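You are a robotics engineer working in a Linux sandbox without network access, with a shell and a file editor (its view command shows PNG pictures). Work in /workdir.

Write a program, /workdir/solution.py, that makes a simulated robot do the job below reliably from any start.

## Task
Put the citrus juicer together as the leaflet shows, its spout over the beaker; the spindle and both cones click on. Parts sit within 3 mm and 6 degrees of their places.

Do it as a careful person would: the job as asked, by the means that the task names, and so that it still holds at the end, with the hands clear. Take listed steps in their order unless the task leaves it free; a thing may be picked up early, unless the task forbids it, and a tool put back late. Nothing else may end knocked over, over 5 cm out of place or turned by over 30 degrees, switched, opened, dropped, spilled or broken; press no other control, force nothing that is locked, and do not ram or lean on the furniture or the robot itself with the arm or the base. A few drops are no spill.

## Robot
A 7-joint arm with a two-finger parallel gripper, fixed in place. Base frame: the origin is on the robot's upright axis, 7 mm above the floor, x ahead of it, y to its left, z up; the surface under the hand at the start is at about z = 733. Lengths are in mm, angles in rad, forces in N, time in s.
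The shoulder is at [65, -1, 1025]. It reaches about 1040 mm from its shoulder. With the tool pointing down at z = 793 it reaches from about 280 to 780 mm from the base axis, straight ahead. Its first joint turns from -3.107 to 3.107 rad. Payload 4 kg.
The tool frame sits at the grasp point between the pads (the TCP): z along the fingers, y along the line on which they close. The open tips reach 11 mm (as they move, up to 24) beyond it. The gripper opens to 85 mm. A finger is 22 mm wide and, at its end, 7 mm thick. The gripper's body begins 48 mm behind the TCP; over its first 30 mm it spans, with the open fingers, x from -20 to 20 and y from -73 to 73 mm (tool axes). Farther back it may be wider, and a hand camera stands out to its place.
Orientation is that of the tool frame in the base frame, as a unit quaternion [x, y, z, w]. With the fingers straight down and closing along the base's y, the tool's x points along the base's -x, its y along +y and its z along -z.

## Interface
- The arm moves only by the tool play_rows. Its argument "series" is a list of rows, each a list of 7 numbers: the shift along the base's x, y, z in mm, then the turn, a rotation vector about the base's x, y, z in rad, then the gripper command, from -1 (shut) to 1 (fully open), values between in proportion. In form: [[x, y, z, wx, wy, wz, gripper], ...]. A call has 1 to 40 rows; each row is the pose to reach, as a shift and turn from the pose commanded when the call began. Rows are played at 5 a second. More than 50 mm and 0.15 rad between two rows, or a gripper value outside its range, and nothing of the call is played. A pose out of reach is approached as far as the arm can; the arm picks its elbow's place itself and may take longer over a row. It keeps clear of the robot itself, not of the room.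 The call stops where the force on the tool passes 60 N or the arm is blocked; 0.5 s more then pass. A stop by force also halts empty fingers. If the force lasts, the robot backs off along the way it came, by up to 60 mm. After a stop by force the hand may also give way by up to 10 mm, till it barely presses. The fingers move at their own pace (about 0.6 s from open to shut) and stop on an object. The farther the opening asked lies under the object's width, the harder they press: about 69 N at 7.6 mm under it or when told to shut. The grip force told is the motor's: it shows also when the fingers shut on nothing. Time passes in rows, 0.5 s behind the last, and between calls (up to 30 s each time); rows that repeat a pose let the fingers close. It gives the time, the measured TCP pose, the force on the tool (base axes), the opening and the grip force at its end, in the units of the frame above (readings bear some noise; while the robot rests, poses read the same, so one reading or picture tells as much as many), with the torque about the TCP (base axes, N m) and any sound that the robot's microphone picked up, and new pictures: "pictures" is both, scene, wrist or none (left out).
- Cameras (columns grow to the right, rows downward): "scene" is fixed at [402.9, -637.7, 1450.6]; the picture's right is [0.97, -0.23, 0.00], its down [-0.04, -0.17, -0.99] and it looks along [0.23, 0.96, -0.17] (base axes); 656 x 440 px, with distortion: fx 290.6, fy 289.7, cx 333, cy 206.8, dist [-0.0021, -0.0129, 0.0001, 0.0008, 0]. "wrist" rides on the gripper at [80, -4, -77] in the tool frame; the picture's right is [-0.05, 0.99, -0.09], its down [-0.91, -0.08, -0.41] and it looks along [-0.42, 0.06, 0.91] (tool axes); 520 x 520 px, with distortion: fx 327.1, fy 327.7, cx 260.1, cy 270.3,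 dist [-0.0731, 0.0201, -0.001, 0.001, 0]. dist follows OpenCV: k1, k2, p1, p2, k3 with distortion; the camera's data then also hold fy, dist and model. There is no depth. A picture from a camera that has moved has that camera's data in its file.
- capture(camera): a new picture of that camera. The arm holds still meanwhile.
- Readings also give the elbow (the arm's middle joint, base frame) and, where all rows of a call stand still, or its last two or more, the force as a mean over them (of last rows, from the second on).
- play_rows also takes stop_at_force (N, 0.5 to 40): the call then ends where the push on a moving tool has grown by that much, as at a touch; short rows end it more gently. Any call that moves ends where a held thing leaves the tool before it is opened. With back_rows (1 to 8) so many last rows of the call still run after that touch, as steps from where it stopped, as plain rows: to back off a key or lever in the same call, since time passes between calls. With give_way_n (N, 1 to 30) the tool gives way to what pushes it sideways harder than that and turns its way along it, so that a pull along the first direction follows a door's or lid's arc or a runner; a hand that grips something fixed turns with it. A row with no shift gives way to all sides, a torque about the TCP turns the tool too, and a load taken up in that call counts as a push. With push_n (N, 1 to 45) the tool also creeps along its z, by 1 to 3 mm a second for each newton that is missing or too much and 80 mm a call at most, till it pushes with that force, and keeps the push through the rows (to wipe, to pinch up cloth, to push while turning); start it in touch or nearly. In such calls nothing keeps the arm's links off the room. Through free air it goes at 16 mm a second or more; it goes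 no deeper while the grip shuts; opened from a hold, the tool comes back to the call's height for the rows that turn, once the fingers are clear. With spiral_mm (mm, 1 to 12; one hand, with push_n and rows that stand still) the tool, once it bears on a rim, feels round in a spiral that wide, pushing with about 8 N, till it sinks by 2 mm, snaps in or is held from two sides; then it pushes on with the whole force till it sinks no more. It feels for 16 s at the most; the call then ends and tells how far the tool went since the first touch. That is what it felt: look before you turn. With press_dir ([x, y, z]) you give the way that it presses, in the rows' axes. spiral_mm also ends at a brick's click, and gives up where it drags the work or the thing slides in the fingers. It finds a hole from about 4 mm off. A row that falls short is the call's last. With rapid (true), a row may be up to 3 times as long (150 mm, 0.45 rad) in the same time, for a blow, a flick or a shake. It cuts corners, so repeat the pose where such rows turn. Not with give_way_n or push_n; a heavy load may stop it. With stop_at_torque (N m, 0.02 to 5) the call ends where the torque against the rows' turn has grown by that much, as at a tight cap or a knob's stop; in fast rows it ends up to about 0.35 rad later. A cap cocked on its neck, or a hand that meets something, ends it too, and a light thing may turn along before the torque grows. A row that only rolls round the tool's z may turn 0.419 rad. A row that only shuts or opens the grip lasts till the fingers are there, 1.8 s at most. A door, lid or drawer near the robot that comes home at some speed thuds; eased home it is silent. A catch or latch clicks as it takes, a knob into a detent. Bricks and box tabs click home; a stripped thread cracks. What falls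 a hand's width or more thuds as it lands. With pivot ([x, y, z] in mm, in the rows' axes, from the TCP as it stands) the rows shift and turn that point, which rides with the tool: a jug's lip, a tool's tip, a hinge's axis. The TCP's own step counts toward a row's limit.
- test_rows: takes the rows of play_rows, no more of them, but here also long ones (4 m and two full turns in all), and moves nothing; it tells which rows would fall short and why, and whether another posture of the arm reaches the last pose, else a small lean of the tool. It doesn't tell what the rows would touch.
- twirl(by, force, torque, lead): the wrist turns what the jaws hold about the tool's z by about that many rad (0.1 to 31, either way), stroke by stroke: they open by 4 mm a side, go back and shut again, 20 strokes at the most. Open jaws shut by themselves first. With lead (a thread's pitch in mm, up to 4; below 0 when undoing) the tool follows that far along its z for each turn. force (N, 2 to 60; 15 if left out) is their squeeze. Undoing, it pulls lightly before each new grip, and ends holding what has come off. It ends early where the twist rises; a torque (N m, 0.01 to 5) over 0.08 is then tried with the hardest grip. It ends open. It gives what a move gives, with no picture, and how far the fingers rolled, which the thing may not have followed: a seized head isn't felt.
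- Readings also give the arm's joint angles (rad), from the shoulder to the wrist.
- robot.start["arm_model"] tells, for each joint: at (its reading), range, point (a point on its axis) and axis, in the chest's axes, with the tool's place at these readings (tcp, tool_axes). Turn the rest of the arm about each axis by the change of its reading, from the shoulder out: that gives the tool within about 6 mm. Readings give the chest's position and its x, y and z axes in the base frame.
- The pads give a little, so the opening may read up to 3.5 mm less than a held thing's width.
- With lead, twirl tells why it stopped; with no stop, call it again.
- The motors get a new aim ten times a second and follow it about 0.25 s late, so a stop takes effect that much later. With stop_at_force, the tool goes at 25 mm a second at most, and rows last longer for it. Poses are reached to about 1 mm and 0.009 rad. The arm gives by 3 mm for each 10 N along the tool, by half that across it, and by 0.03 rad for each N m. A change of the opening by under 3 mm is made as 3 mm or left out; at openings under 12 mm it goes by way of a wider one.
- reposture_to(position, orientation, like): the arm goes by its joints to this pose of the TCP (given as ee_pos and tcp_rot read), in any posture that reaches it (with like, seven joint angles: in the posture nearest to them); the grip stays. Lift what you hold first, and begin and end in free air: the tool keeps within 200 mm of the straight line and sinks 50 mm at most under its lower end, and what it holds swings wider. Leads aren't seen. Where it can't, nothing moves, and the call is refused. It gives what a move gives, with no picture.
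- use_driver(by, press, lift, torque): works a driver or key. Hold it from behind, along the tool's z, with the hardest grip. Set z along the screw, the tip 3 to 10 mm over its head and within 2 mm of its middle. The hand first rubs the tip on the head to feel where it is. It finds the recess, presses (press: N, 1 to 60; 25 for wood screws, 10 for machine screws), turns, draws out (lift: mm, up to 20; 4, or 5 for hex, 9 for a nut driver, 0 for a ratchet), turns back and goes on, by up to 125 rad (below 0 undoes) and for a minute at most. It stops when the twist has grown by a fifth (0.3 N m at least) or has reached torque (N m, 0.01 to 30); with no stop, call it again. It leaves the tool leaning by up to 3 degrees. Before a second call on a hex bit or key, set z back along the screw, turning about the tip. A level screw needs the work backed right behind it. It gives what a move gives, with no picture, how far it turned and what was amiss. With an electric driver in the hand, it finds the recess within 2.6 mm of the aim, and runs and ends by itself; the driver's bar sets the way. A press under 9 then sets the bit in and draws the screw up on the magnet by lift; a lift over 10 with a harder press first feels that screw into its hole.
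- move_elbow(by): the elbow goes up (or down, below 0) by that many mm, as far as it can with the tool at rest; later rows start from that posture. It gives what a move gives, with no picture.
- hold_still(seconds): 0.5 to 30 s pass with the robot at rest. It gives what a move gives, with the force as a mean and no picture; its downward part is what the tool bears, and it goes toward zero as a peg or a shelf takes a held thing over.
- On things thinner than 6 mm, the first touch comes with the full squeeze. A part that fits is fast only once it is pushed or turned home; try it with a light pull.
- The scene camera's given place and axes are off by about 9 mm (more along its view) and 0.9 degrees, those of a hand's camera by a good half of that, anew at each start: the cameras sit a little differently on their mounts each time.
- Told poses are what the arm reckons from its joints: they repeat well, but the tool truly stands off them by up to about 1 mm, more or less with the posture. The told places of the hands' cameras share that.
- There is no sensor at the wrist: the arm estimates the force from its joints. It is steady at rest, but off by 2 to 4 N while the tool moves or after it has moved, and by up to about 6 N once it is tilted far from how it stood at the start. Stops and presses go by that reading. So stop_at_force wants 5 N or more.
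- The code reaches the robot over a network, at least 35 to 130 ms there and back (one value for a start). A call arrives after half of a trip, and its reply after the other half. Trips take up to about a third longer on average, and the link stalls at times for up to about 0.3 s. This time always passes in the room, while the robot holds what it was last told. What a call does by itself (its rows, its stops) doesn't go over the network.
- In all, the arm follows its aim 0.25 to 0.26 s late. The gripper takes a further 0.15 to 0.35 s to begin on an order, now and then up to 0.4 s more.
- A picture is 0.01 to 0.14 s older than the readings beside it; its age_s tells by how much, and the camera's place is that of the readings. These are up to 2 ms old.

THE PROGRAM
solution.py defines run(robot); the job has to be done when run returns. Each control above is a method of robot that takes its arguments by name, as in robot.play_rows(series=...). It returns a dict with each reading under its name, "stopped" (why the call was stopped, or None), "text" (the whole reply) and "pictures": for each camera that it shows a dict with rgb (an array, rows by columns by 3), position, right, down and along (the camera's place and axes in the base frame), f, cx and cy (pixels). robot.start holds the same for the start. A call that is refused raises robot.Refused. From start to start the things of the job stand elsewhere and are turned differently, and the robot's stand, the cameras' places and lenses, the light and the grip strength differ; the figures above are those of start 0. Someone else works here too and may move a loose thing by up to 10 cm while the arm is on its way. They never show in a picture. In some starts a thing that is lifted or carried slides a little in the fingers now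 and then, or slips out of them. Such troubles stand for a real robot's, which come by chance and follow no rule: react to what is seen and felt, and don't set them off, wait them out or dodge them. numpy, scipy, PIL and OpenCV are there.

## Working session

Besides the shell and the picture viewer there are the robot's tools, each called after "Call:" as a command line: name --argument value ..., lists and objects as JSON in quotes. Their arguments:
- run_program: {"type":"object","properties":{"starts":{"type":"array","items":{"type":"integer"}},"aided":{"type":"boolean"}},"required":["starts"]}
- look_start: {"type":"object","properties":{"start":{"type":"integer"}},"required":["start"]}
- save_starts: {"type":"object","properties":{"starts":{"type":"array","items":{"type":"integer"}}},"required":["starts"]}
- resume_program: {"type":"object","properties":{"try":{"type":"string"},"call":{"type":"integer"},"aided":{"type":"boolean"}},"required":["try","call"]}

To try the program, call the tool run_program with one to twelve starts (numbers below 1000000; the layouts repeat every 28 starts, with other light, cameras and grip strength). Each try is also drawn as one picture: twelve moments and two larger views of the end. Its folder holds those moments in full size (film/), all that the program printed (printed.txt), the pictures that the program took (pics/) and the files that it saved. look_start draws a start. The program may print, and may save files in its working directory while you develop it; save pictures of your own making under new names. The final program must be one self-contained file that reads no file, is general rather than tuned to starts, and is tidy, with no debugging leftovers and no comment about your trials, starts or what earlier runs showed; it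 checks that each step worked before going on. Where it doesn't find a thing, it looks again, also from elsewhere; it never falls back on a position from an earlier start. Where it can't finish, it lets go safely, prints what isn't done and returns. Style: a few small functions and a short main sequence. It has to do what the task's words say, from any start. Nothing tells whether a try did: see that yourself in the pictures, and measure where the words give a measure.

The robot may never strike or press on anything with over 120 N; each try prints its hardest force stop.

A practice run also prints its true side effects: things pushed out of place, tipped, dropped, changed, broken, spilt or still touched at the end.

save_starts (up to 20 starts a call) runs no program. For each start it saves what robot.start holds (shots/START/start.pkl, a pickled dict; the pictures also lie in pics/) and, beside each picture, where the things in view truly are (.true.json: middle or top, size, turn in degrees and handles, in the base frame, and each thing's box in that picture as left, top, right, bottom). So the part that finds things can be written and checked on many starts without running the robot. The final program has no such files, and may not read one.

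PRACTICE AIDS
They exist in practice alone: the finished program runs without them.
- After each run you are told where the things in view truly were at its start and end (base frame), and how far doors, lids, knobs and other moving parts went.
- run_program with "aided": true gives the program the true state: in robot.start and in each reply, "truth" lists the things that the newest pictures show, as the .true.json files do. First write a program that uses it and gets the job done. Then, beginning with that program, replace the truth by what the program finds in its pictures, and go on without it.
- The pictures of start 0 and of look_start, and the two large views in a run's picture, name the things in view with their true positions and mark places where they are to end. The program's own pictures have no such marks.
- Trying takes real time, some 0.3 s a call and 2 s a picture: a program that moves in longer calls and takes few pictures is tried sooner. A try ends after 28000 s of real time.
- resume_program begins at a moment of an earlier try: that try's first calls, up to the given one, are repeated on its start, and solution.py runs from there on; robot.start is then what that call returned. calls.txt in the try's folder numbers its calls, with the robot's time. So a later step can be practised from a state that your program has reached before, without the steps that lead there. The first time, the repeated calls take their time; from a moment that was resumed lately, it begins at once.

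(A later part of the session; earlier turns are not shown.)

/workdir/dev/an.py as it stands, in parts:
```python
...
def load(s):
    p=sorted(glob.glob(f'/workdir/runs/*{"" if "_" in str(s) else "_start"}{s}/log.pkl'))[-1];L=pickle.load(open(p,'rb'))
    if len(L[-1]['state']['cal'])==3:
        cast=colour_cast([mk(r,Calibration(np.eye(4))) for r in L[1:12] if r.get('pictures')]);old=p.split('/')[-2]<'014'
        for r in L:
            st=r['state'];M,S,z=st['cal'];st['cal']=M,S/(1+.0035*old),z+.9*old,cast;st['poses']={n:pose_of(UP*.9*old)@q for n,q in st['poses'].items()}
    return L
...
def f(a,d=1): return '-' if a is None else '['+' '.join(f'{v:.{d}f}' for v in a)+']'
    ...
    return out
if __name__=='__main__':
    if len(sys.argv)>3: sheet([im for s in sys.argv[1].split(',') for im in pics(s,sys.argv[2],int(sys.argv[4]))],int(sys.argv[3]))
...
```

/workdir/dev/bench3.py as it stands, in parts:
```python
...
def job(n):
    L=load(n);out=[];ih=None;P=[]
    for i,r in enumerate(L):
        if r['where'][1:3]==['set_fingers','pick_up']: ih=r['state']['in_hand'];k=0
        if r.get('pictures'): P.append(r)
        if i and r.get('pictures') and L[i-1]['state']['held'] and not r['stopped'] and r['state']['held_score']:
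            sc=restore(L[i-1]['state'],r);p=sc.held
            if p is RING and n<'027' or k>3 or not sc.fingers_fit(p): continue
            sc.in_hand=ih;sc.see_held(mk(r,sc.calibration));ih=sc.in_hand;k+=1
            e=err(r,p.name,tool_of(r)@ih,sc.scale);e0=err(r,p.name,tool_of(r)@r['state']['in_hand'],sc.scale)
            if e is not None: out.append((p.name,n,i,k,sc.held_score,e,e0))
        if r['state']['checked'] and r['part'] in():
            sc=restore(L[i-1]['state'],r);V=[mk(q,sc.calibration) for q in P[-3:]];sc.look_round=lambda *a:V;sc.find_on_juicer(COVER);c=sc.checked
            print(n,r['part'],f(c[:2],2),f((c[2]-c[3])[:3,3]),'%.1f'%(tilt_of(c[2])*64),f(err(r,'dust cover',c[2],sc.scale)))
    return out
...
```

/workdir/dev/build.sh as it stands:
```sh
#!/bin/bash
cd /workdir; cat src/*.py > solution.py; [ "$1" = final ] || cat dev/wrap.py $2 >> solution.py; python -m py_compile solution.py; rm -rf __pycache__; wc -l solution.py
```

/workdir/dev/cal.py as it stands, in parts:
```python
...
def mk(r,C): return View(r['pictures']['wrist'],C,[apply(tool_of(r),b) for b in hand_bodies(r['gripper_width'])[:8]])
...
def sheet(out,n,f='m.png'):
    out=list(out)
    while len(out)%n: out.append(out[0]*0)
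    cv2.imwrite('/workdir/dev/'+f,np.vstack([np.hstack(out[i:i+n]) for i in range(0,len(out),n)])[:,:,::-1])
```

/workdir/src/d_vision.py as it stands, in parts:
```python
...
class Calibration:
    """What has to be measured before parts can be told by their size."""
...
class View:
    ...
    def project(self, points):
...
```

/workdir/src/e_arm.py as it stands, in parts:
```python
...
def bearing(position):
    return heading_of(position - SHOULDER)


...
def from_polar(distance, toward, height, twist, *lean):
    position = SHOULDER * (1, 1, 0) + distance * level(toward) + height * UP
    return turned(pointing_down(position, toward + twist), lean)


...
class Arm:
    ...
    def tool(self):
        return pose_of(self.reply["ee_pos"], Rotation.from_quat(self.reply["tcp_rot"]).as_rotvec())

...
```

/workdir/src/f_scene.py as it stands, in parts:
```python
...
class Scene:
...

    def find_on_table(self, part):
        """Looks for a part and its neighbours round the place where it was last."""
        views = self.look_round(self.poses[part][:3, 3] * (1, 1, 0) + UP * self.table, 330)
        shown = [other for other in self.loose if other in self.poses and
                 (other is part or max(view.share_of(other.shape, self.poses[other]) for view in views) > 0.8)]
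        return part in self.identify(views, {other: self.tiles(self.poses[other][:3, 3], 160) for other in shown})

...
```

```bash
cd /workdir/dev; python - <<'E'
import pickle,glob
for p in sorted(glob.glob('../runs/*/log.pkl')):
    if p.split('/')[-2][:3] not in('025','013'): continue
    L=pickle.load(open(p,'rb'))
    for i,r in enumerate(L):
        if r.get('call')=='reposture_to': print(p.split('/')[-2],i,r['ee_pos'],L[i-1]['joint angles'][:3],[round(x,2) for x in r['kw']['like']],r['joint angles'][:3])
E
cat > /tmp/t1.py <<'E'
def _run(robot):
    arm=Arm(robot);print(arm.reply['joint angles'])
    toward=bearing(arm.tool[:3,3]);tool=from_polar(500,toward,1150,0,0,0,0)
    try:
        arm.reply=robot.reposture_to(position=tool[:3,3].tolist(),orientation=Rotation.from_matrix(tool[:3,:3]).as_quat().tolist(),like=[toward,0.5,0,0.9,0,1.75,0]);print(arm.reply['joint angles'],arm.reply['time_s'],arm.reply['stopped'])
    except robot.Refused as e: print(e)
    arm.reply=robot.move_elbow(by=300);print(arm.reply['joint angles'])
E
./build.sh dev /tmp/t1.py
```

```text
013_start141 5 [508.6, 106.2, 1100.4] [0.789, -0.031, 0.545] [1.33, -0.03, 0.0, 1.86, 0.04, 0.75, -0.02] [0.789, -0.031, 0.545]
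013_start141 7 [509.6, -102.0, 1100.4] [0.524, -0.038, 0.735] [1.26, -0.04, 0.0, 1.86, 0.04, 0.76, -0.03] [0.524, -0.038, 0.735]
013_start141 9 [418.6, -289.4, 1100.6] [0.269, -0.054, 0.922] [1.19, -0.05, 0.0, 1.86, 0.07, 0.76, -0.06] [0.271, -0.054, 0.92]
013_start141 11 [254.0, -417.1, 1100.3] [0.023, -0.082, 1.101] [1.12, -0.08, 0.0, 1.87, 0.14, 0.77, -0.11] [0.023, -0.08, 1.101]
013_start141 13 [50.5, -458.8, 1100.7] [-0.262, -0.14, 1.21] [0.95, -0.14, 0.0, 1.88, 0.26, 0.77, -0.23] [0.579, -0.984, 0.93]
013_start141 84 [501.0, 93.9, 1089.5] [0.805, -0.052, 0.569] [1.37, -0.05, 0.0, 1.91, 0.07, 0.72, -0.06] [0.805, -0.051, 0.567]
013_start141 109 [2.3, 445.1, 1088.8] [1.016, -0.019, -0.654] [0.36, -0.02, 0.0, 1.88, -0.04, 0.72, 0.05] [1.016, -0.017, -0.654]
013_start141 120 [15.1, 346.2, 1089.1] [0.827, -0.353, -0.552] [0.27, -0.35, 0.0, 2.09, -0.45, 0.86, 0.51] [0.827, -0.353, -0.552]
013_start141 129 [300.9, 380.5, 1089.3] [0.387, -0.01, -0.597] [-0.21, -0.01, 0.0, 1.87, -0.03, 0.73, 0.03] [0.387, -0.01, -0.597]
013_start141 131 [134.0, 443.8, 1089.4] [0.586, -0.01, -0.792] [-0.21, -0.01, 0.0, 1.87, -0.03, 0.73, 0.04] [0.586, -0.01, -0.792]
013_start141 133 [2.0, 445.4, 1089.7] [0.733, -0.014, -0.935] [-0.2, -0.01, 0.0, 1.87, -0.04, 0.73, 0.05] [0.733, -0.014, -0.935]
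013_start141 142 [247.2, 295.8, 1089.2] [0.148, -0.349, -0.541] [-0.39, -0.35, 0.0, 2.09, -0.45, 0.86, 0.5] [0.148, -0.349, -0.541]
013_start141 144 [117.7, 344.4, 1089.5] [0.379, -0.391, -0.627] [-0.25, -0.39, 0.0, 2.08, -0.54, 0.91, 0.62] [0.377, -0.391, -0.627]
013_start141 152 [500.9, 93.8, 1089.4] [-0.457, -0.014, -0.646] [-1.1, -0.01, 0.0, 1.88, -0.03, 0.72, 0.04] [-0.457, -0.014, -0.646]
013_start141 154 [430.3, 257.0, 1089.6] [-0.236, -0.012, -0.82] [-1.06, -0.01, 0.0, 1.88, -0.02, 0.72, 0.03] [-0.236, -0.012, -0.82]
013_start141 156 [300.8, 380.0, 1089.4] [-0.021, -0.009, -0.998] [-1.02, -0.01, 0.0, 1.87, -0.03, 0.73, 0.04] [-0.021, -0.007, -0.997]
013_start141 166 [348.2, 200.1, 1089.3] [-0.246, -0.342, -0.55] [-0.8, -0.34, 0.0, 2.08, -0.43, 0.85, 0.47] [-0.246, -0.342, -0.55]
013_start141 168 [247.4, 296.0, 1089.4] [-0.01, -0.38, -0.632] [-0.64, -0.38, 0.0, 2.08, -0.52, 0.9, 0.59] [-0.01, -0.38, -0.632]
013_start148 6 [514.8, 109.6, 1100.4] [-0.349, 0.03, -0.595] [-0.94, 0.03, 0.0, 1.8, 0.03, 0.77, -0.03] [-0.349, 0.03, -0.595]
013_start148 8 [419.8, 298.1, 1099.9] [-0.086, 0.035, -0.794] [-0.88, 0.04, 0.0, 1.81, 0.05, 0.76, -0.04] [-0.086, 0.035, -0.794]
013_start148 10 [251.0, 425.0, 1099.6] [0.185, 0.047, -0.991] [-0.81, 0.05, 0.0, 1.81, 0.08, 0.76, -0.07] [0.185, 0.047, -0.991]
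013_start148 12 [44.1, 465.3, 1099.6] [0.471, 0.068, -1.178] [-0.71, 0.07, 0.0, 1.81, 0.11, 0.76, -0.09] [0.471, 0.068, -1.178]
013_start148 80 [465.4, -202.0, 961.5] [-0.899, 0.262, -0.534] [-1.43, 0.26, 0.0, 1.96, 0.28, 0.62, -0.27] [-0.899, 0.264, -0.534]
013_start148 82 [380.7, -195.0, 962.1] [-1.054, 0.072, -0.534] [-1.59, 0.07, 0.0, 2.17, 0.09, 0.56, -0.11] [-1.052, 0.072, -0.536]
013_start148 137 [483.8, -13.4, 985.8] [-0.515, 0.157, -0.546] [-1.06, 0.16, 0.0, 1.99, 0.16, 0.68, -0.16] [-0.513, 0.157, -0.546]
013_start148 155 [303.2, 111.8, 986.4] [-0.339, -0.321, -0.531] [-0.87, -0.32, 0.0, 2.33, -0.34, 0.77, 0.43] [-0.339, -0.321, -0.531]
013_start152 2 [44.8, 463.6, 1104.7] [0.408, 0.056, -1.229] [-0.82, 0.06, 0.0, 1.8, 0.09, 0.77, -0.07] [0.408, 0.056, -1.229]
013_start152 4 [251.0, 423.4, 1104.5] [0.171, 0.038, -0.99] [-0.82, 0.04, 0.0, 1.8, 0.05, 0.78, -0.03] [0.171, 0.038, -0.99]
013_start152 6 [418.7, 296.7, 1104.6] [-0.051, 0.023, -0.747] [-0.8, 0.02, 0.0, 1.8, 0.02, 0.77, -0.02] [-0.051, 0.023, -0.747]
013_start152 8 [512.7, 109.0, 1104.8] [-0.264, 0.012, -0.501] [-0.77, 0.01, 0.0, 1.81, 0.01, 0.77, -0.02] [-0.262, 0.012, -0.501]
013_start153 2 [48.9, 461.1, 1100.3] [0.806, 0.012, -0.78] [0.03, 0.01, 0.0, 1.83, -0.0, 0.75, 0.02] [0.805, 0.012, -0.78]
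013_start153 4 [253.6, 419.9, 1100.8] [0.574, 0.009, -0.555] [0.02, 0.01, 0.0, 1.82, -0.01, 0.76, 0.02] [0.574, 0.009, -0.555]
013_start153 10 [253.0, -420.5, 1100.3] [-0.564, -0.026, 0.576] [0.01, -0.03, 0.0, 1.85, 0.02, 0.76, -0.01] [-0.562, -0.026, 0.576]
013_start153 12 [48.5, -461.5, 1100.7] [-0.782, -0.038, 0.794] [0.01, -0.04, 0.0, 1.86, 0.06, 0.76, -0.05] [-0.782, -0.038, 0.794]
013_start153 41 [484.7, -158.6, 1098.8] [0.311, -0.054, 0.644] [0.96, -0.05, 0.0, 1.88, 0.06, 0.76, -0.05] [0.311, -0.054, 0.644]
013_start154 2 [48.6, -463.9, 1102.1] [-0.85, -0.033, 0.733] [-0.12, -0.03, 0.0, 1.85, 0.04, 0.76, -0.04] [-0.85, -0.033, 0.733]
013_start154 4 [254.3, -422.0, 1102.2] [-0.623, -0.021, 0.513] [-0.11, -0.02, 0.0, 1.85, 0.02, 0.76, -0.01] [-0.623, -0.021, 0.513]
013_start154 10 [254.9, 421.4, 1102.7] [0.522, 0.014, -0.604] [-0.08, 0.01, 0.0, 1.81, -0.01, 0.76, 0.02] [0.522, 0.014, -0.604]
013_start154 12 [48.5, 463.4, 1102.1] [0.764, 0.021, -0.831] [-0.07, 0.02, 0.0, 1.81, 0.02, 0.76, 0.0] [0.764, 0.021, -0.831]
013_start154 38 [422.1, -68.9, 970.4] [0.305, 0.007, 0.504] [0.81, 0.01, 0.0, 2.19, -0.01, 0.59, 0.01] [0.305, 0.007, 0.504]
013_start154 40 [517.8, -145.5, 970.1] [0.101, 0.279, 0.525] [0.63, 0.28, 0.0, 1.89, -0.27, 0.67, 0.26] [0.103, 0.278, 0.525]
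013_start154 80 [559.6, 171.3, 1026.4] [0.876, 0.356, 0.763] [1.64, 0.36, 0.0, 1.64, -0.37, 0.92, 0.32] [0.876, 0.358, 0.763]
013_start154 86 [467.5, -205.1, 1102.9] [0.675, -0.106, 1.061] [1.74, -0.11, 0.0, 1.87, 0.18, 0.78, -0.15] [0.675, -0.105, 1.059]
013_start154 88 [514.6, -31.0, 1103.1] [0.82, -0.07, 0.846] [1.67, -0.07, 0.0, 1.87, 0.09, 0.77, -0.07] [0.82, -0.07, 0.846]
013_start154 90 [491.1, 147.5, 1103.1] [0.963, -0.051, 0.613] [1.58, -0.05, 0.0, 1.86, 0.05, 0.77, -0.04] [0.963, -0.051, 0.613]
013_start154 109 [467.2, -204.7, 1103.3] [0.164, -0.049, 0.613] [0.78, -0.05, 0.0, 1.86, 0.04, 0.78, -0.04] [0.164, -0.047, 0.613]
013_start154 134 [255.3, 411.4, 1102.8] [0.585, -0.012, -0.531] [0.05, -0.01, 0.0, 1.83, -0.01, 0.77, 0.02] [0.585, -0.012, -0.529]
013_start154 155 [255.0, 410.6, 1103.5] [0.431, -0.017, -0.668] [-0.24, -0.02, 0.0, 1.84, -0.04, 0.76, 0.04] [0.431, -0.017, -0.668]
013_start163 5 [512.1, 103.5, 1100.0] [0.785, -0.019, 0.553] [1.34, -0.02, 0.0, 1.85, 0.03, 0.76, -0.02] [0.785, -0.019, 0.553]
013_start163 7 [511.8, -106.6, 1100.1] [0.517, -0.031, 0.74] [1.26, -0.03, 0.0, 1.86, 0.03, 0.75, -0.02] [0.517, -0.031, 0.74]
013_start163 9 [418.3, -294.7, 1100.1] [0.258, -0.044, 0.932] [1.19, -0.04, 0.0, 1.86, 0.05, 0.76, -0.04] [0.258, -0.044, 0.932]
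013_start163 11 [252.1, -421.3, 1099.9] [0.01, -0.073, 1.11] [1.12, -0.07, 0.0, 1.87, 0.11, 0.76, -0.09] [0.01, -0.072, 1.11]
013_start163 13 [46.0, -461.7, 1099.5] [-0.271, -0.12, 1.23] [0.96, -0.12, 0.0, 1.87, 0.22, 0.76, -0.19] [0.546, -0.956, 0.965]
013_start163 185 [223.7, 445.2, 1021.0] [0.77, 0.234, -0.548] [0.22, 0.23, 0.0, 1.78, 0.2, 0.82, -0.17] [0.771, 0.234, -0.548]
013_start163 188 [5.3, 448.8, 1098.1] [0.878, -0.017, -0.778] [0.1, -0.02, 0.0, 1.85, -0.05, 0.75, 0.06] [0.878, -0.017, -0.778]
013_start163 190 [38.3, 451.0, 1098.2] [0.84, -0.019, -0.738] [0.1, -0.02, 0.0, 1.85, -0.06, 0.75, 0.08] [0.841, -0.019, -0.738]
013_start163 192 [216.5, 424.5, 1097.9] [0.644, -0.019, -0.546] [0.1, -0.02, 0.0, 1.86, -0.04, 0.75, 0.06] [0.644, -0.019, -0.546]
025_start140 6 [513.0, -100.5, 1102.5] [0.452, -0.028, 0.661] [1.11, -0.03, 0.0, 1.85, 0.03, 0.77, -0.03] [0.452, -0.028, 0.661]
025_start140 8 [422.4, -289.3, 1102.6] [0.199, -0.037, 0.853] [1.05, -0.04, 0.0, 1.85, 0.06, 0.77, -0.06] [0.199, -0.037, 0.853]
025_start140 10 [257.4, -418.7, 1102.9] [-0.045, -0.065, 1.04] [0.99, -0.07, 0.0, 1.86, 0.12, 0.77, -0.1] [-0.045, -0.065, 1.04]
025_start140 12 [53.0, -462.4, 1103.0] [-0.297, -0.098, 1.21] [0.91, -0.1, 0.0, 1.85, 0.18, 0.78, -0.16] [0.585, -0.962, 0.956]
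025_start142 6 [508.9, -102.4, 1096.4] [0.361, -0.031, 0.576] [0.94, -0.03, 0.0, 1.87, 0.03, 0.74, -0.03] [0.361, -0.031, 0.576]
025_start142 8 [417.6, -289.4, 1095.4] [0.112, -0.04, 0.771] [0.88, -0.04, 0.0, 1.88, 0.06, 0.74, -0.05] [0.112, -0.04, 0.771]
025_start142 10 [253.8, -417.3, 1096.2] [-0.129, -0.059, 0.969] [0.84, -0.06, 0.0, 1.88, 0.1, 0.75, -0.09] [-0.127, -0.059, 0.969]
025_start142 12 [50.5, -458.0, 1096.9] [-0.377, -0.098, 1.138] [0.76, -0.1, 0.0, 1.88, 0.18, 0.76, -0.15] [0.515, -0.915, 0.993]
025_start143 2 [53.6, 461.3, 1098.8] [0.841, 0.012, -0.731] [0.11, 0.01, 0.0, 1.83, -0.01, 0.75, 0.04] [0.841, 0.012, -0.731]
025_start143 4 [258.2, 417.3, 1098.8] [0.604, 0.007, -0.506] [0.1, 0.01, 0.0, 1.83, -0.03, 0.75, 0.05] [0.604, 0.007, -0.506]
025_start143 10 [249.1, -422.1, 1099.1] [-0.539, -0.028, 0.611] [0.07, -0.03, 0.0, 1.86, 0.01, 0.75, 0.01] [-0.539, -0.026, 0.611]
025_start143 12 [43.3, -461.5, 1098.9] [-0.761, -0.045, 0.829] [0.07, -0.04, 0.0, 1.87, 0.05, 0.75, -0.03] [-0.761, -0.045, 0.829]
025_start143 40 [493.2, 5.1, 967.5] [0.494, 0.175, 0.574] [1.07, 0.17, 0.0, 2.04, -0.22, 0.62, 0.24] [0.496, 0.175, 0.574]
025_start144 2 [46.6, -460.3, 1098.4] [-0.815, -0.04, 0.766] [-0.05, -0.04, 0.0, 1.87, 0.06, 0.75, -0.04] [-0.815, -0.04, 0.766]
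025_start144 4 [250.4, -419.9, 1098.4] [-0.593, -0.026, 0.546] [-0.05, -0.03, 0.0, 1.86, 0.02, 0.76, -0.01] [-0.593, -0.026, 0.546]
025_start144 10 [255.7, 417.7, 1098.5] [0.541, 0.007, -0.581] [-0.04, 0.01, 0.0, 1.83, -0.01, 0.75, 0.02] [0.541, 0.007, -0.581]
025_start144 12 [51.1, 459.7, 1098.2] [0.773, 0.012, -0.806] [-0.03, 0.01, 0.0, 1.83, -0.0, 0.75, 0.02] [0.773, 0.012, -0.806]
025_start144 23 [242.4, -256.2, 971.2] [-0.229, -0.171, 0.642] [0.41, -0.17, 0.0, 2.32, 0.21, 0.62, -0.21] [-0.229, -0.169, 0.642]
025_start144 55 [423.0, -227.1, 926.5] [0.347, 0.384, 1.185] [1.53, 0.38, 0.0, 2.13, -0.76, 0.63, 0.77] [0.332, 0.374, 1.157]
025_start144 79 [437.2, -163.8, 969.4] [0.688, 0.239, 1.326] [2.01, 0.24, 0.0, 2.1, -0.48, 0.68, 0.52] [0.668, 0.227, 1.295]
025_start144 81 [351.3, -161.4, 970.1] [1.398, 0.218, 2.175] [3.57, 0.22, 0.0, 2.29, -0.43, 0.68, 0.55] [1.337, -0.752, 1.117]
025_start145 7 [421.7, -297.7, 1101.1] [-0.028, -0.012, 0.667] [0.64, -0.01, 0.0, 1.84, 0.0, 0.77, 0.01] [-0.028, -0.012, 0.667]
025_start145 9 [253.2, -425.6, 1100.6] [-0.271, -0.024, 0.88] [0.61, -0.02, 0.0, 1.84, 0.01, 0.76, 0.01] [-0.271, -0.024, 0.88]
025_start145 11 [45.7, -466.1, 1100.9] [-0.508, -0.049, 1.072] [0.56, -0.05, 0.0, 1.85, 0.07, 0.76, -0.04] [-0.508, -0.049, 1.072]
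025_start146 6 [511.2, -99.6, 1097.3] [0.433, -0.033, 0.63] [1.06, -0.03, 0.0, 1.87, 0.06, 0.74, -0.06] [0.435, -0.033, 0.628]
025_start146 8 [421.6, -287.5, 1097.8] [0.18, -0.04, 0.834] [1.01, -0.04, 0.0, 1.87, 0.06, 0.75, -0.05] [0.18, -0.038, 0.834]
025_start146 10 [257.8, -416.4, 1098.0] [-0.063, -0.061, 1.016] [0.95, -0.06, 0.0, 1.87, 0.12, 0.76, -0.12] [-0.063, -0.061, 1.016]
025_start146 12 [54.5, -459.8, 1098.0] [-0.278, -0.112, 1.21] [0.93, -0.11, 0.0, 1.88, 0.22, 0.76, -0.2] [0.574, -0.962, 0.958]
025_start147 2 [54.2, 461.9, 1098.5] [0.833, 0.016, -0.742] [0.09, 0.02, 0.0, 1.83, -0.01, 0.75, 0.03] [0.833, 0.016, -0.742]
025_start147 4 [259.3, 418.1, 1098.4] [0.597, 0.01, -0.518] [0.08, 0.01, 0.0, 1.83, -0.01, 0.75, 0.04] [0.597, 0.01, -0.518]
025_start147 10 [248.2, -422.8, 1098.1] [-0.548, -0.026, 0.6] [0.05, -0.03, 0.0, 1.86, 0.02, 0.75, -0.0] [-0.548, -0.026, 0.6]
025_start147 12 [42.4, -462.0, 1098.1] [-0.773, -0.038, 0.829] [0.06, -0.04, 0.0, 1.87, 0.03, 0.75, -0.0] [-0.773, -0.038, 0.829]
025_start149 5 [517.2, 99.3, 1102.5] [0.815, -0.012, 0.614] [1.43, -0.01, 0.0, 1.83, -0.02, 0.77, 0.04] [0.815, -0.012, 0.614]
025_start149 7 [513.7, -111.4, 1102.0] [0.546, -0.023, 0.794] [1.34, -0.02, 0.0, 1.84, 0.01, 0.77, 0.02] [0.546, -0.023, 0.794]
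025_start149 9 [418.7, -300.3, 1102.3] [0.286, -0.033, 0.983] [1.27, -0.03, 0.0, 1.84, 0.03, 0.77, 0.0] [0.288, -0.033, 0.983]
025_start149 11 [249.2, -426.3, 1102.7] [0.038, -0.061, 1.164] [1.2, -0.06, 0.0, 1.85, 0.08, 0.77, -0.04] [0.038, -0.061, 1.164]
025_start149 13 [42.8, -465.0, 1102.1] [-0.243, -0.112, 1.285] [1.04, -0.11, 0.0, 1.85, 0.18, 0.78, -0.14] [0.576, -0.997, 0.932]
025_start149 98 [480.9, 187.7, 977.3] [0.827, 0.222, 0.504] [1.33, 0.22, 0.0, 1.94, -0.22, 0.67, 0.23] [0.827, 0.222, 0.504]
025_start149 160 [505.7, 102.8, 1111.1] [0.805, -0.045, 0.567] [1.37, -0.04, 0.0, 1.83, 0.03, 0.8, 0.0] [0.806, -0.045, 0.567]
025_start149 184 [126.4, 451.3, 1110.8] [0.838, -0.014, -0.559] [0.28, -0.01, 0.0, 1.81, -0.04, 0.8, 0.06] [0.838, -0.014, -0.559]
025_start149 186 [9.6, 452.8, 1110.9] [0.956, -0.014, -0.693] [0.26, -0.01, 0.0, 1.81, -0.05, 0.8, 0.07] [0.956, -0.014, -0.691]
025_start149 196 [113.7, 351.5, 1110.3] [0.579, -0.335, -0.524] [0.05, -0.34, 0.0, 2.01, -0.42, 0.92, 0.49] [0.579, -0.335, -0.524]
025_start149 198 [22.3, 353.7, 1111.0] [0.712, -0.36, -0.59] [0.12, -0.36, 0.0, 2.01, -0.48, 0.96, 0.56] [0.712, -0.358, -0.59]
025_start149 206 [431.1, 267.7, 1111.7] [0.07, -0.01, -0.529] [-0.46, -0.01, 0.0, 1.8, -0.04, 0.8, 0.07] [0.07, -0.01, -0.529]
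025_start149 208 [297.1, 390.2, 1111.1] [0.274, -0.014, -0.719] [-0.44, -0.01, 0.0, 1.81, -0.04, 0.79, 0.06] [0.274, -0.014, -0.719]
025_start149 210 [127.1, 451.4, 1111.3] [0.482, -0.007, -0.909] [-0.43, -0.01, 0.0, 1.8, -0.04, 0.8, 0.07] [0.482, -0.007, -0.909]
025_start149 212 [9.3, 452.9, 1111.4] [0.607, -0.016, -1.025] [-0.42, -0.02, 0.0, 1.81, -0.07, 0.79, 0.1] [0.607, -0.017, -1.025]
025_start149 221 [247.8, 303.6, 1110.3] [0.106, -0.342, -0.567] [-0.46, -0.34, 0.0, 2.01, -0.45, 0.94, 0.53] [0.106, -0.342, -0.567]
025_start149 223 [113.8, 351.9, 1111.1] [0.333, -0.393, -0.648] [-0.32, -0.39, 0.0, 2.01, -0.55, 0.99, 0.63] [0.356, -0.386, -0.637]
025_start149 231 [506.2, 103.3, 1111.5] [-0.321, -0.01, -0.524] [-0.84, -0.01, 0.0, 1.8, -0.04, 0.8, 0.06] [-0.321, -0.009, -0.524]
025_start149 233 [430.8, 267.4, 1111.7] [-0.108, -0.01, -0.7] [-0.81, -0.01, 0.0, 1.8, -0.05, 0.8, 0.07] [-0.108, -0.01, -0.7]
025_start149 235 [297.4, 390.1, 1111.4] [0.105, -0.012, -0.881] [-0.78, -0.01, 0.0, 1.8, -0.05, 0.79, 0.07] [0.105, -0.012, -0.881]
025_start149 237 [126.4, 451.3, 1110.7] [0.319, -0.007, -1.065] [-0.75, -0.01, 0.0, 1.8, -0.04, 0.8, 0.08] [0.319, -0.007, -1.065]
025_start149 246 [351.0, 208.3, 1111.2] [-0.187, -0.321, -0.52] [-0.71, -0.32, 0.0, 2.0, -0.38, 0.92, 0.44] [-0.187, -0.319, -0.52]
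025_start149 248 [247.0, 304.3, 1111.3] [0.037, -0.36, -0.607] [-0.57, -0.36, 0.0, 2.0, -0.48, 0.96, 0.56] [0.037, -0.36, -0.607]
025_start149 259 [297.0, 390.0, 1110.8] [0.471, -0.016, -0.532] [-0.06, -0.02, 0.0, 1.81, -0.03, 0.8, 0.05] [0.471, -0.016, -0.532]
025_start149 261 [126.6, 451.5, 1111.0] [0.665, -0.009, -0.728] [-0.06, -0.01, 0.0, 1.8, -0.04, 0.8, 0.07] [0.665, -0.01, -0.728]
025_start149 263 [9.9, 452.7, 1111.1] [0.787, -0.017, -0.85] [-0.06, -0.02, 0.0, 1.81, -0.06, 0.79, 0.09] [0.787, -0.017, -0.85]
025_start149 272 [247.1, 303.7, 1110.9] [0.213, -0.323, -0.513] [-0.3, -0.32, 0.0, 2.0, -0.39, 0.92, 0.45] [0.213, -0.323, -0.513]
025_start149 274 [114.0, 351.9, 1111.3] [0.44, -0.365, -0.593] [-0.15, -0.36, 0.0, 2.01, -0.5, 0.96, 0.58] [0.438, -0.365, -0.593]
025_start149 276 [22.0, 353.7, 1111.1] [0.579, -0.393, -0.651] [-0.07, -0.39, 0.0, 2.0, -0.56, 1.0, 0.65] [0.579, -0.393, -0.651]
025_start150 3 [254.9, 423.1, 1100.1] [0.133, 0.054, -1.033] [-0.9, 0.05, 0.0, 1.8, 0.08, 0.76, -0.06] [0.133, 0.054, -1.033]
025_start150 5 [422.3, 294.3, 1100.0] [-0.096, 0.037, -0.792] [-0.89, 0.04, 0.0, 1.81, 0.04, 0.76, -0.03] [-0.096, 0.037, -0.792]
025_start150 7 [515.2, 105.4, 1099.9] [-0.316, 0.024, -0.541] [-0.86, 0.02, 0.0, 1.81, 0.01, 0.76, 0.0] [-0.314, 0.024, -0.541]
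025_start150 43 [188.6, -436.8, 1089.6] [-0.7, -0.037, 0.571] [-0.13, -0.04, 0.0, 1.9, 0.04, 0.73, -0.03] [-0.7, -0.037, 0.571]
025_start150 57 [160.9, -341.4, 1089.7] [-0.449, -0.361, 0.557] [0.11, -0.36, 0.0, 2.1, 0.44, 0.84, -0.47] [-0.449, -0.361, 0.557]
025_start151 2 [50.8, 463.6, 1100.8] [0.574, 0.044, -1.035] [-0.46, 0.04, 0.0, 1.81, 0.06, 0.77, -0.03] [0.572, 0.044, -1.035]
025_start151 4 [256.7, 420.8, 1101.0] [0.339, 0.028, -0.798] [-0.46, 0.03, 0.0, 1.81, 0.02, 0.77, -0.0] [0.339, 0.028, -0.798]
025_start151 6 [422.4, 291.5, 1101.1] [0.113, 0.016, -0.562] [-0.45, 0.02, 0.0, 1.81, 0.01, 0.76, 0.01] [0.113, 0.017, -0.562]
025_start151 12 [46.7, -463.6, 1101.6] [-0.97, -0.026, 0.625] [-0.34, -0.03, 0.0, 1.85, 0.02, 0.76, -0.01] [-0.97, -0.026, 0.625]
025_start151 22 [302.8, 328.7, 964.7] [0.314, 0.173, -0.698] [-0.38, 0.17, 0.0, 2.07, 0.23, 0.59, -0.21] [0.314, 0.173, -0.698]
025_start151 37 [303.5, 327.7, 964.3] [0.328, 0.171, -0.675] [-0.35, 0.17, 0.0, 2.07, 0.21, 0.59, -0.18] [0.328, 0.171, -0.675]
025_start151 72 [363.8, 256.2, 964.8] [0.222, 0.119, -0.508] [-0.29, 0.12, 0.0, 2.11, 0.1, 0.57, -0.07] [0.222, 0.119, -0.508]
025_start155 2 [46.4, 463.5, 1097.8] [0.761, 0.024, -0.841] [-0.08, 0.02, 0.0, 1.83, 0.02, 0.75, -0.01] [0.761, 0.024, -0.841]
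025_start155 4 [251.8, 423.0, 1098.0] [0.529, 0.017, -0.614] [-0.08, 0.02, 0.0, 1.83, 0.01, 0.75, -0.01] [0.529, 0.017, -0.614]
025_start155 10 [257.1, -420.6, 1098.2] [-0.6, -0.017, 0.522] [-0.08, -0.02, 0.0, 1.85, 0.03, 0.75, -0.04] [-0.6, -0.017, 0.522]
025_start155 12 [50.9, -463.6, 1097.9] [-0.826, -0.03, 0.756] [-0.07, -0.03, 0.0, 1.86, 0.04, 0.75, -0.04] [-0.826, -0.03, 0.756]
025_start156 6 [511.8, 103.3, 1105.4] [-0.417, 0.012, -0.641] [-1.06, 0.01, 0.0, 1.81, 0.01, 0.78, -0.0] [-0.417, 0.012, -0.641]
025_start156 8 [420.1, 291.9, 1104.9] [-0.155, 0.021, -0.838] [-0.99, 0.02, 0.0, 1.8, 0.02, 0.78, -0.01] [-0.155, 0.021, -0.838]
025_start156 10 [254.6, 419.8, 1105.1] [0.105, 0.03, -1.035] [-0.93, 0.03, 0.0, 1.8, 0.03, 0.78, -0.0] [0.105, 0.03, -1.035]
025_start156 38 [186.7, -423.4, 971.4] [-0.833, 0.185, 0.527] [-0.31, 0.18, 0.0, 2.0, -0.19, 0.63, 0.19] [-0.833, 0.185, 0.527]
1093 solution.py
```

Call:
run_program --starts '[170,14,30]' --aided true

```text
start 170: the program ran to its end; ended at 9 s after 2 calls; force stops 0; side effects: none; picture: runs/029_start170/film.png
truly, at the start (base frame, mm): juicer base middle [399.0, 398.0, 796.0], turned -24.0 degrees; drip dish middle [487.0, 100.0, 749.0], turned 100.0 degrees; juice beaker middle [613.0, 119.0, 772.0], turned 33.0 degrees; seal ring middle [544.0, 439.0, 746.0], turned -98.0 degrees; spouted juice bowl middle [715.0, 231.0, 769.0], turned 59.0 degrees; pulp strainer middle [162.0, 394.0, 754.0], turned 59.0 degrees; pulp paddle middle [537.0, 56.0, 748.0], turned 28.0 degrees; dust cover middle [264.0, 553.0, 782.0], turned 142.0 degrees; drive spindle middle [565.0, 294.0, 784.0], turned 92.0 degrees; small lime cone middle [304.0, 222.0, 761.0], turned -71.0 degrees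; large orange cone middle [443.0, 240.0, 768.0], turned -102.0 degrees; feeding flower middle [685.0, -66.0, 757.0], turned -178.0 degrees; feeding flower middle [732.0, -65.0, 757.0], turned -178.0 degrees
truly, at the end (base frame, mm): juicer base middle [399.0, 398.0, 796.0], turned -24.0 degrees; drip dish middle [487.0, 100.0, 749.0], turned 100.0 degrees; juice beaker middle [613.0, 119.0, 772.0], turned 33.0 degrees; seal ring middle [544.0, 439.0, 746.0], turned -98.0 degrees; spouted juice bowl middle [715.0, 231.0, 769.0], turned 59.0 degrees; pulp strainer middle [162.0, 394.0, 754.0], turned 59.0 degrees; pulp paddle middle [537.0, 56.0, 748.0], turned 28.0 degrees; dust cover middle [264.0, 553.0, 782.0], turned 142.0 degrees; drive spindle middle [565.0, 294.0, 784.0], turned 92.0 degrees; small lime cone middle [304.0, 222.0, 761.0], turned -71.0 degrees; large orange cone middle [443.0, 240.0, 768.0], turned -102.0 degrees; feeding flower middle [685.0, -66.0, 757.0], turned -178.0 degrees; feeding flower middle [732.0, -65.0, 757.0], turned -178.0 degrees; flower block middle [756.0, -64.0, 747.0], turned 2.0 degrees; feeding flower middle [780.0, -63.0, 757.0], turned -178.0 degrees
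[2.14, -0.747, 1.365, 1.497, 0.745, 1.765, 2.47]
[-0.094, 0.478, 0.002, 0.897, -0.002, 1.766, 0.007] 7.9 None
[-0.093, 0.476, 0.002, 0.897, -0.002, 1.766, 0.007]
calls 3 real 4 cpu 0

start 14: the program ran to its end; ended at 8 s after 2 calls; force stops 0; side effects: none; picture: runs/029_start14/film.png
truly, at the start (base frame, mm): juicer base middle [629.0, 182.0, 804.0], turned -52.0 degrees; drip dish middle [406.0, 123.0, 750.0], turned 106.0 degrees; juice beaker middle [539.0, -91.0, 777.0], turned 122.0 degrees; seal ring middle [807.0, 201.0, 747.0], turned -4.0 degrees; spouted juice bowl middle [600.0, 403.0, 773.0], turned 168.0 degrees; pulp strainer middle [394.0, 271.0, 755.0], turned -153.0 degrees; pulp paddle middle [710.0, 73.0, 749.0], turned 117.0 degrees; dust cover middle [814.0, -131.0, 787.0], turned -53.0 degrees; drive spindle middle [606.0, -184.0, 790.0], turned 42.0 degrees; small lime cone middle [757.0, 137.0, 764.0], turned 56.0 degrees; large orange cone middle [662.0, 37.0, 771.0], turned 163.0 degrees; spindle block middle [606.0, -184.0, 756.0], turned -74.0 degrees
truly, at the end (base frame, mm): juicer base middle [629.0, 182.0, 804.0], turned -52.0 degrees; drip dish middle [406.0, 123.0, 750.0], turned 106.0 degrees; juice beaker middle [539.0, -91.0, 777.0], turned 122.0 degrees; seal ring middle [807.0, 201.0, 747.0], turned -4.0 degrees; spouted juice bowl middle [600.0, 403.0, 773.0], turned 168.0 degrees; pulp strainer middle [394.0, 271.0, 755.0], turned -153.0 degrees; pulp paddle middle [710.0, 73.0, 749.0], turned 117.0 degrees; dust cover middle [814.0, -131.0, 787.0], turned -53.0 degrees; drive spindle middle [606.0, -184.0, 790.0], turned 42.0 degrees; small lime cone middle [757.0, 137.0, 764.0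], turned 56.0 degrees; large orange cone middle [662.0, 37.0, 771.0], turned 163.0 degrees; spindle block middle [606.0, -184.0, 756.0], turned -74.0 degrees
[-2.452, -0.71, -1.442, 1.557, -0.709, 1.667, -2.171]
[-0.178, 0.476, 0.002, 0.899, -0.002, 1.766, 0.003] 7.0 None
[-0.18, 0.476, 0.002, 0.899, -0.002, 1.766, 0.003]
calls 3 real 3 cpu 0

start 30: the program ran to its end; ended at 9 s after 2 calls; force stops 0; side effects: none; picture: runs/029_start30/film.png
truly, at the start (base frame, mm): juicer base middle [399.0, 398.0, 796.0], turned -24.0 degrees; drip dish middle [487.0, 100.0, 749.0], turned 100.0 degrees; juice beaker middle [613.0, 119.0, 772.0], turned 33.0 degrees; seal ring middle [544.0, 439.0, 746.0], turned -98.0 degrees; spouted juice bowl middle [715.0, 231.0, 769.0], turned 59.0 degrees; pulp strainer middle [162.0, 394.0, 754.0], turned 59.0 degrees; pulp paddle middle [537.0, 56.0, 748.0], turned 28.0 degrees; dust cover middle [264.0, 553.0, 782.0], turned 142.0 degrees; drive spindle middle [565.0, 294.0, 784.0], turned 92.0 degrees; small lime cone middle [304.0, 222.0, 761.0], turned -71.0 degrees; large orange cone middle [443.0, 240.0, 768.0], turned -102.0 degrees; feeding flower middle [685.0, -66.0, 757.0], turned -178.0 degrees; spindle block middle [565.0, 294.0, 755.0], turned -28.0 degrees; feeding flower middle [732.0, -65.0, 757.0], turned -178.0 degrees
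truly, at the end (base frame, mm): juicer base middle [399.0, 398.0, 796.0], turned -24.0 degrees; drip dish middle [487.0, 100.0, 749.0], turned 100.0 degrees; juice beaker middle [613.0, 119.0, 772.0], turned 33.0 degrees; seal ring middle [544.0, 439.0, 746.0], turned -98.0 degrees; spouted juice bowl middle [715.0, 231.0, 769.0], turned 59.0 degrees; pulp strainer middle [162.0, 394.0, 754.0], turned 59.0 degrees; pulp paddle middle [537.0, 56.0, 748.0], turned 28.0 degrees; dust cover middle [264.0, 553.0, 782.0], turned 142.0 degrees; drive spindle middle [565.0, 294.0, 784.0], turned 92.0 degrees; small lime cone middle [304.0, 222.0, 761.0], turned -71.0 degrees; large orange cone middle [443.0, 240.0, 768.0], turned -102.0 degrees; feeding flower middle [685.0, -66.0, 757.0], turned -178.0 degrees; feeding flower middle [732.0, -65.0, 757.0], turned -178.0 degrees
[-0.723, 0.63, -1.557, 1.435, 0.632, 1.672, 2.382]
[0.108, 0.475, -0.023, 0.902, 0.009, 1.761, 0.0] 7.6 None
[0.108, 0.475, -0.023, 0.902, 0.009, 1.761, 0.0]
calls 3 real 4 cpu 0
```

```bash
cd /workdir/dev && cat > falls.py <<'E'
from an import *
def cases():
    for s in (166,167,168,169,171):
        L=load(f'028_start{s}');name=None
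        for i,r in enumerate(L):
            if 'pick_up' in r['where']: name=r['part']
            if r.get('pictures') and 'look_round' in r['where'] and 'find_on_table' not in r['where']: yield s,name,i,r,L
def groups():
    C=list(cases())
    for k in range(0,len(C),3):
        s,name,i,r,L=C[k];R=[c[3] for c in C[k:k+3]];t=[t for q in R for t in q['truth'] if t['name']==TN[name]]
        yield s,name,R,L[i-1]['state'],t[-1] if t else None
if __name__=='__main__':
    out=[]
    for s,name,R,st,t in groups():
        if not t or t['tilt'] in(0,1) or t['centre'][2]<100: continue
        print(s,name,t['tilt'],f(np.array(t['centre'])-st['poses'][name][:3,3],0))
        V=[mk(r,Calibration(*st['cal'])) for r in R];v=min(V,key=lambda v:np.linalg.norm(v.project(np.array(t['centre']))-(260,200)));p=v.project(np.array(t['centre']));h=int(max(t['size'])*.6+10)
        out.append(cv2.putText(cv2.resize(cv2.getRectSubPix(v.lens['rgb'],(2*h,2*h),tuple(np.clip(p.round(),0,519))),(230,230),interpolation=cv2.INTER_CUBIC),f'{s} {name} {t["tilt"]}',(3,14),0,.45,(255,255,0),1))
    sheet(out,6)
E
python falls.py
```

```text
166 juice beaker 87 [35 -78 -149]
166 lime cone 103 [-29 -32 -144]
166 orange cone 119 [-131 -33 -139]
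166 seal ring 132 [64 -143 -144]
166 dust cover 18 [40 9 -95]
166 juice bowl 26 [-3 -61 -132]
167 juice beaker 87 [81 -82 -118]
167 orange cone 115 [155 29 -140]
167 pulp paddle 180 [100 45 -156]
168 drive spindle 22 [75 -37 -96]
168 juice beaker 88 [-29 -42 -150]
168 lime cone 112 [-31 -23 -159]
168 seal ring 90 [-435 301 -158]
168 dust cover 142 [17 103 -127]
169 drive spindle 90 [-14 -85 -142]
169 orange cone 19 [-29 -105 -144]
171 juice beaker 88 [-53 170 -154]
171 lime cone 103 [91 -23 -149]
171 pulp paddle 180 [12 -1 -159]
171 pulp strainer 15 [-27 21 -136]
171 dust cover 18 [-7 -1 -103]
```

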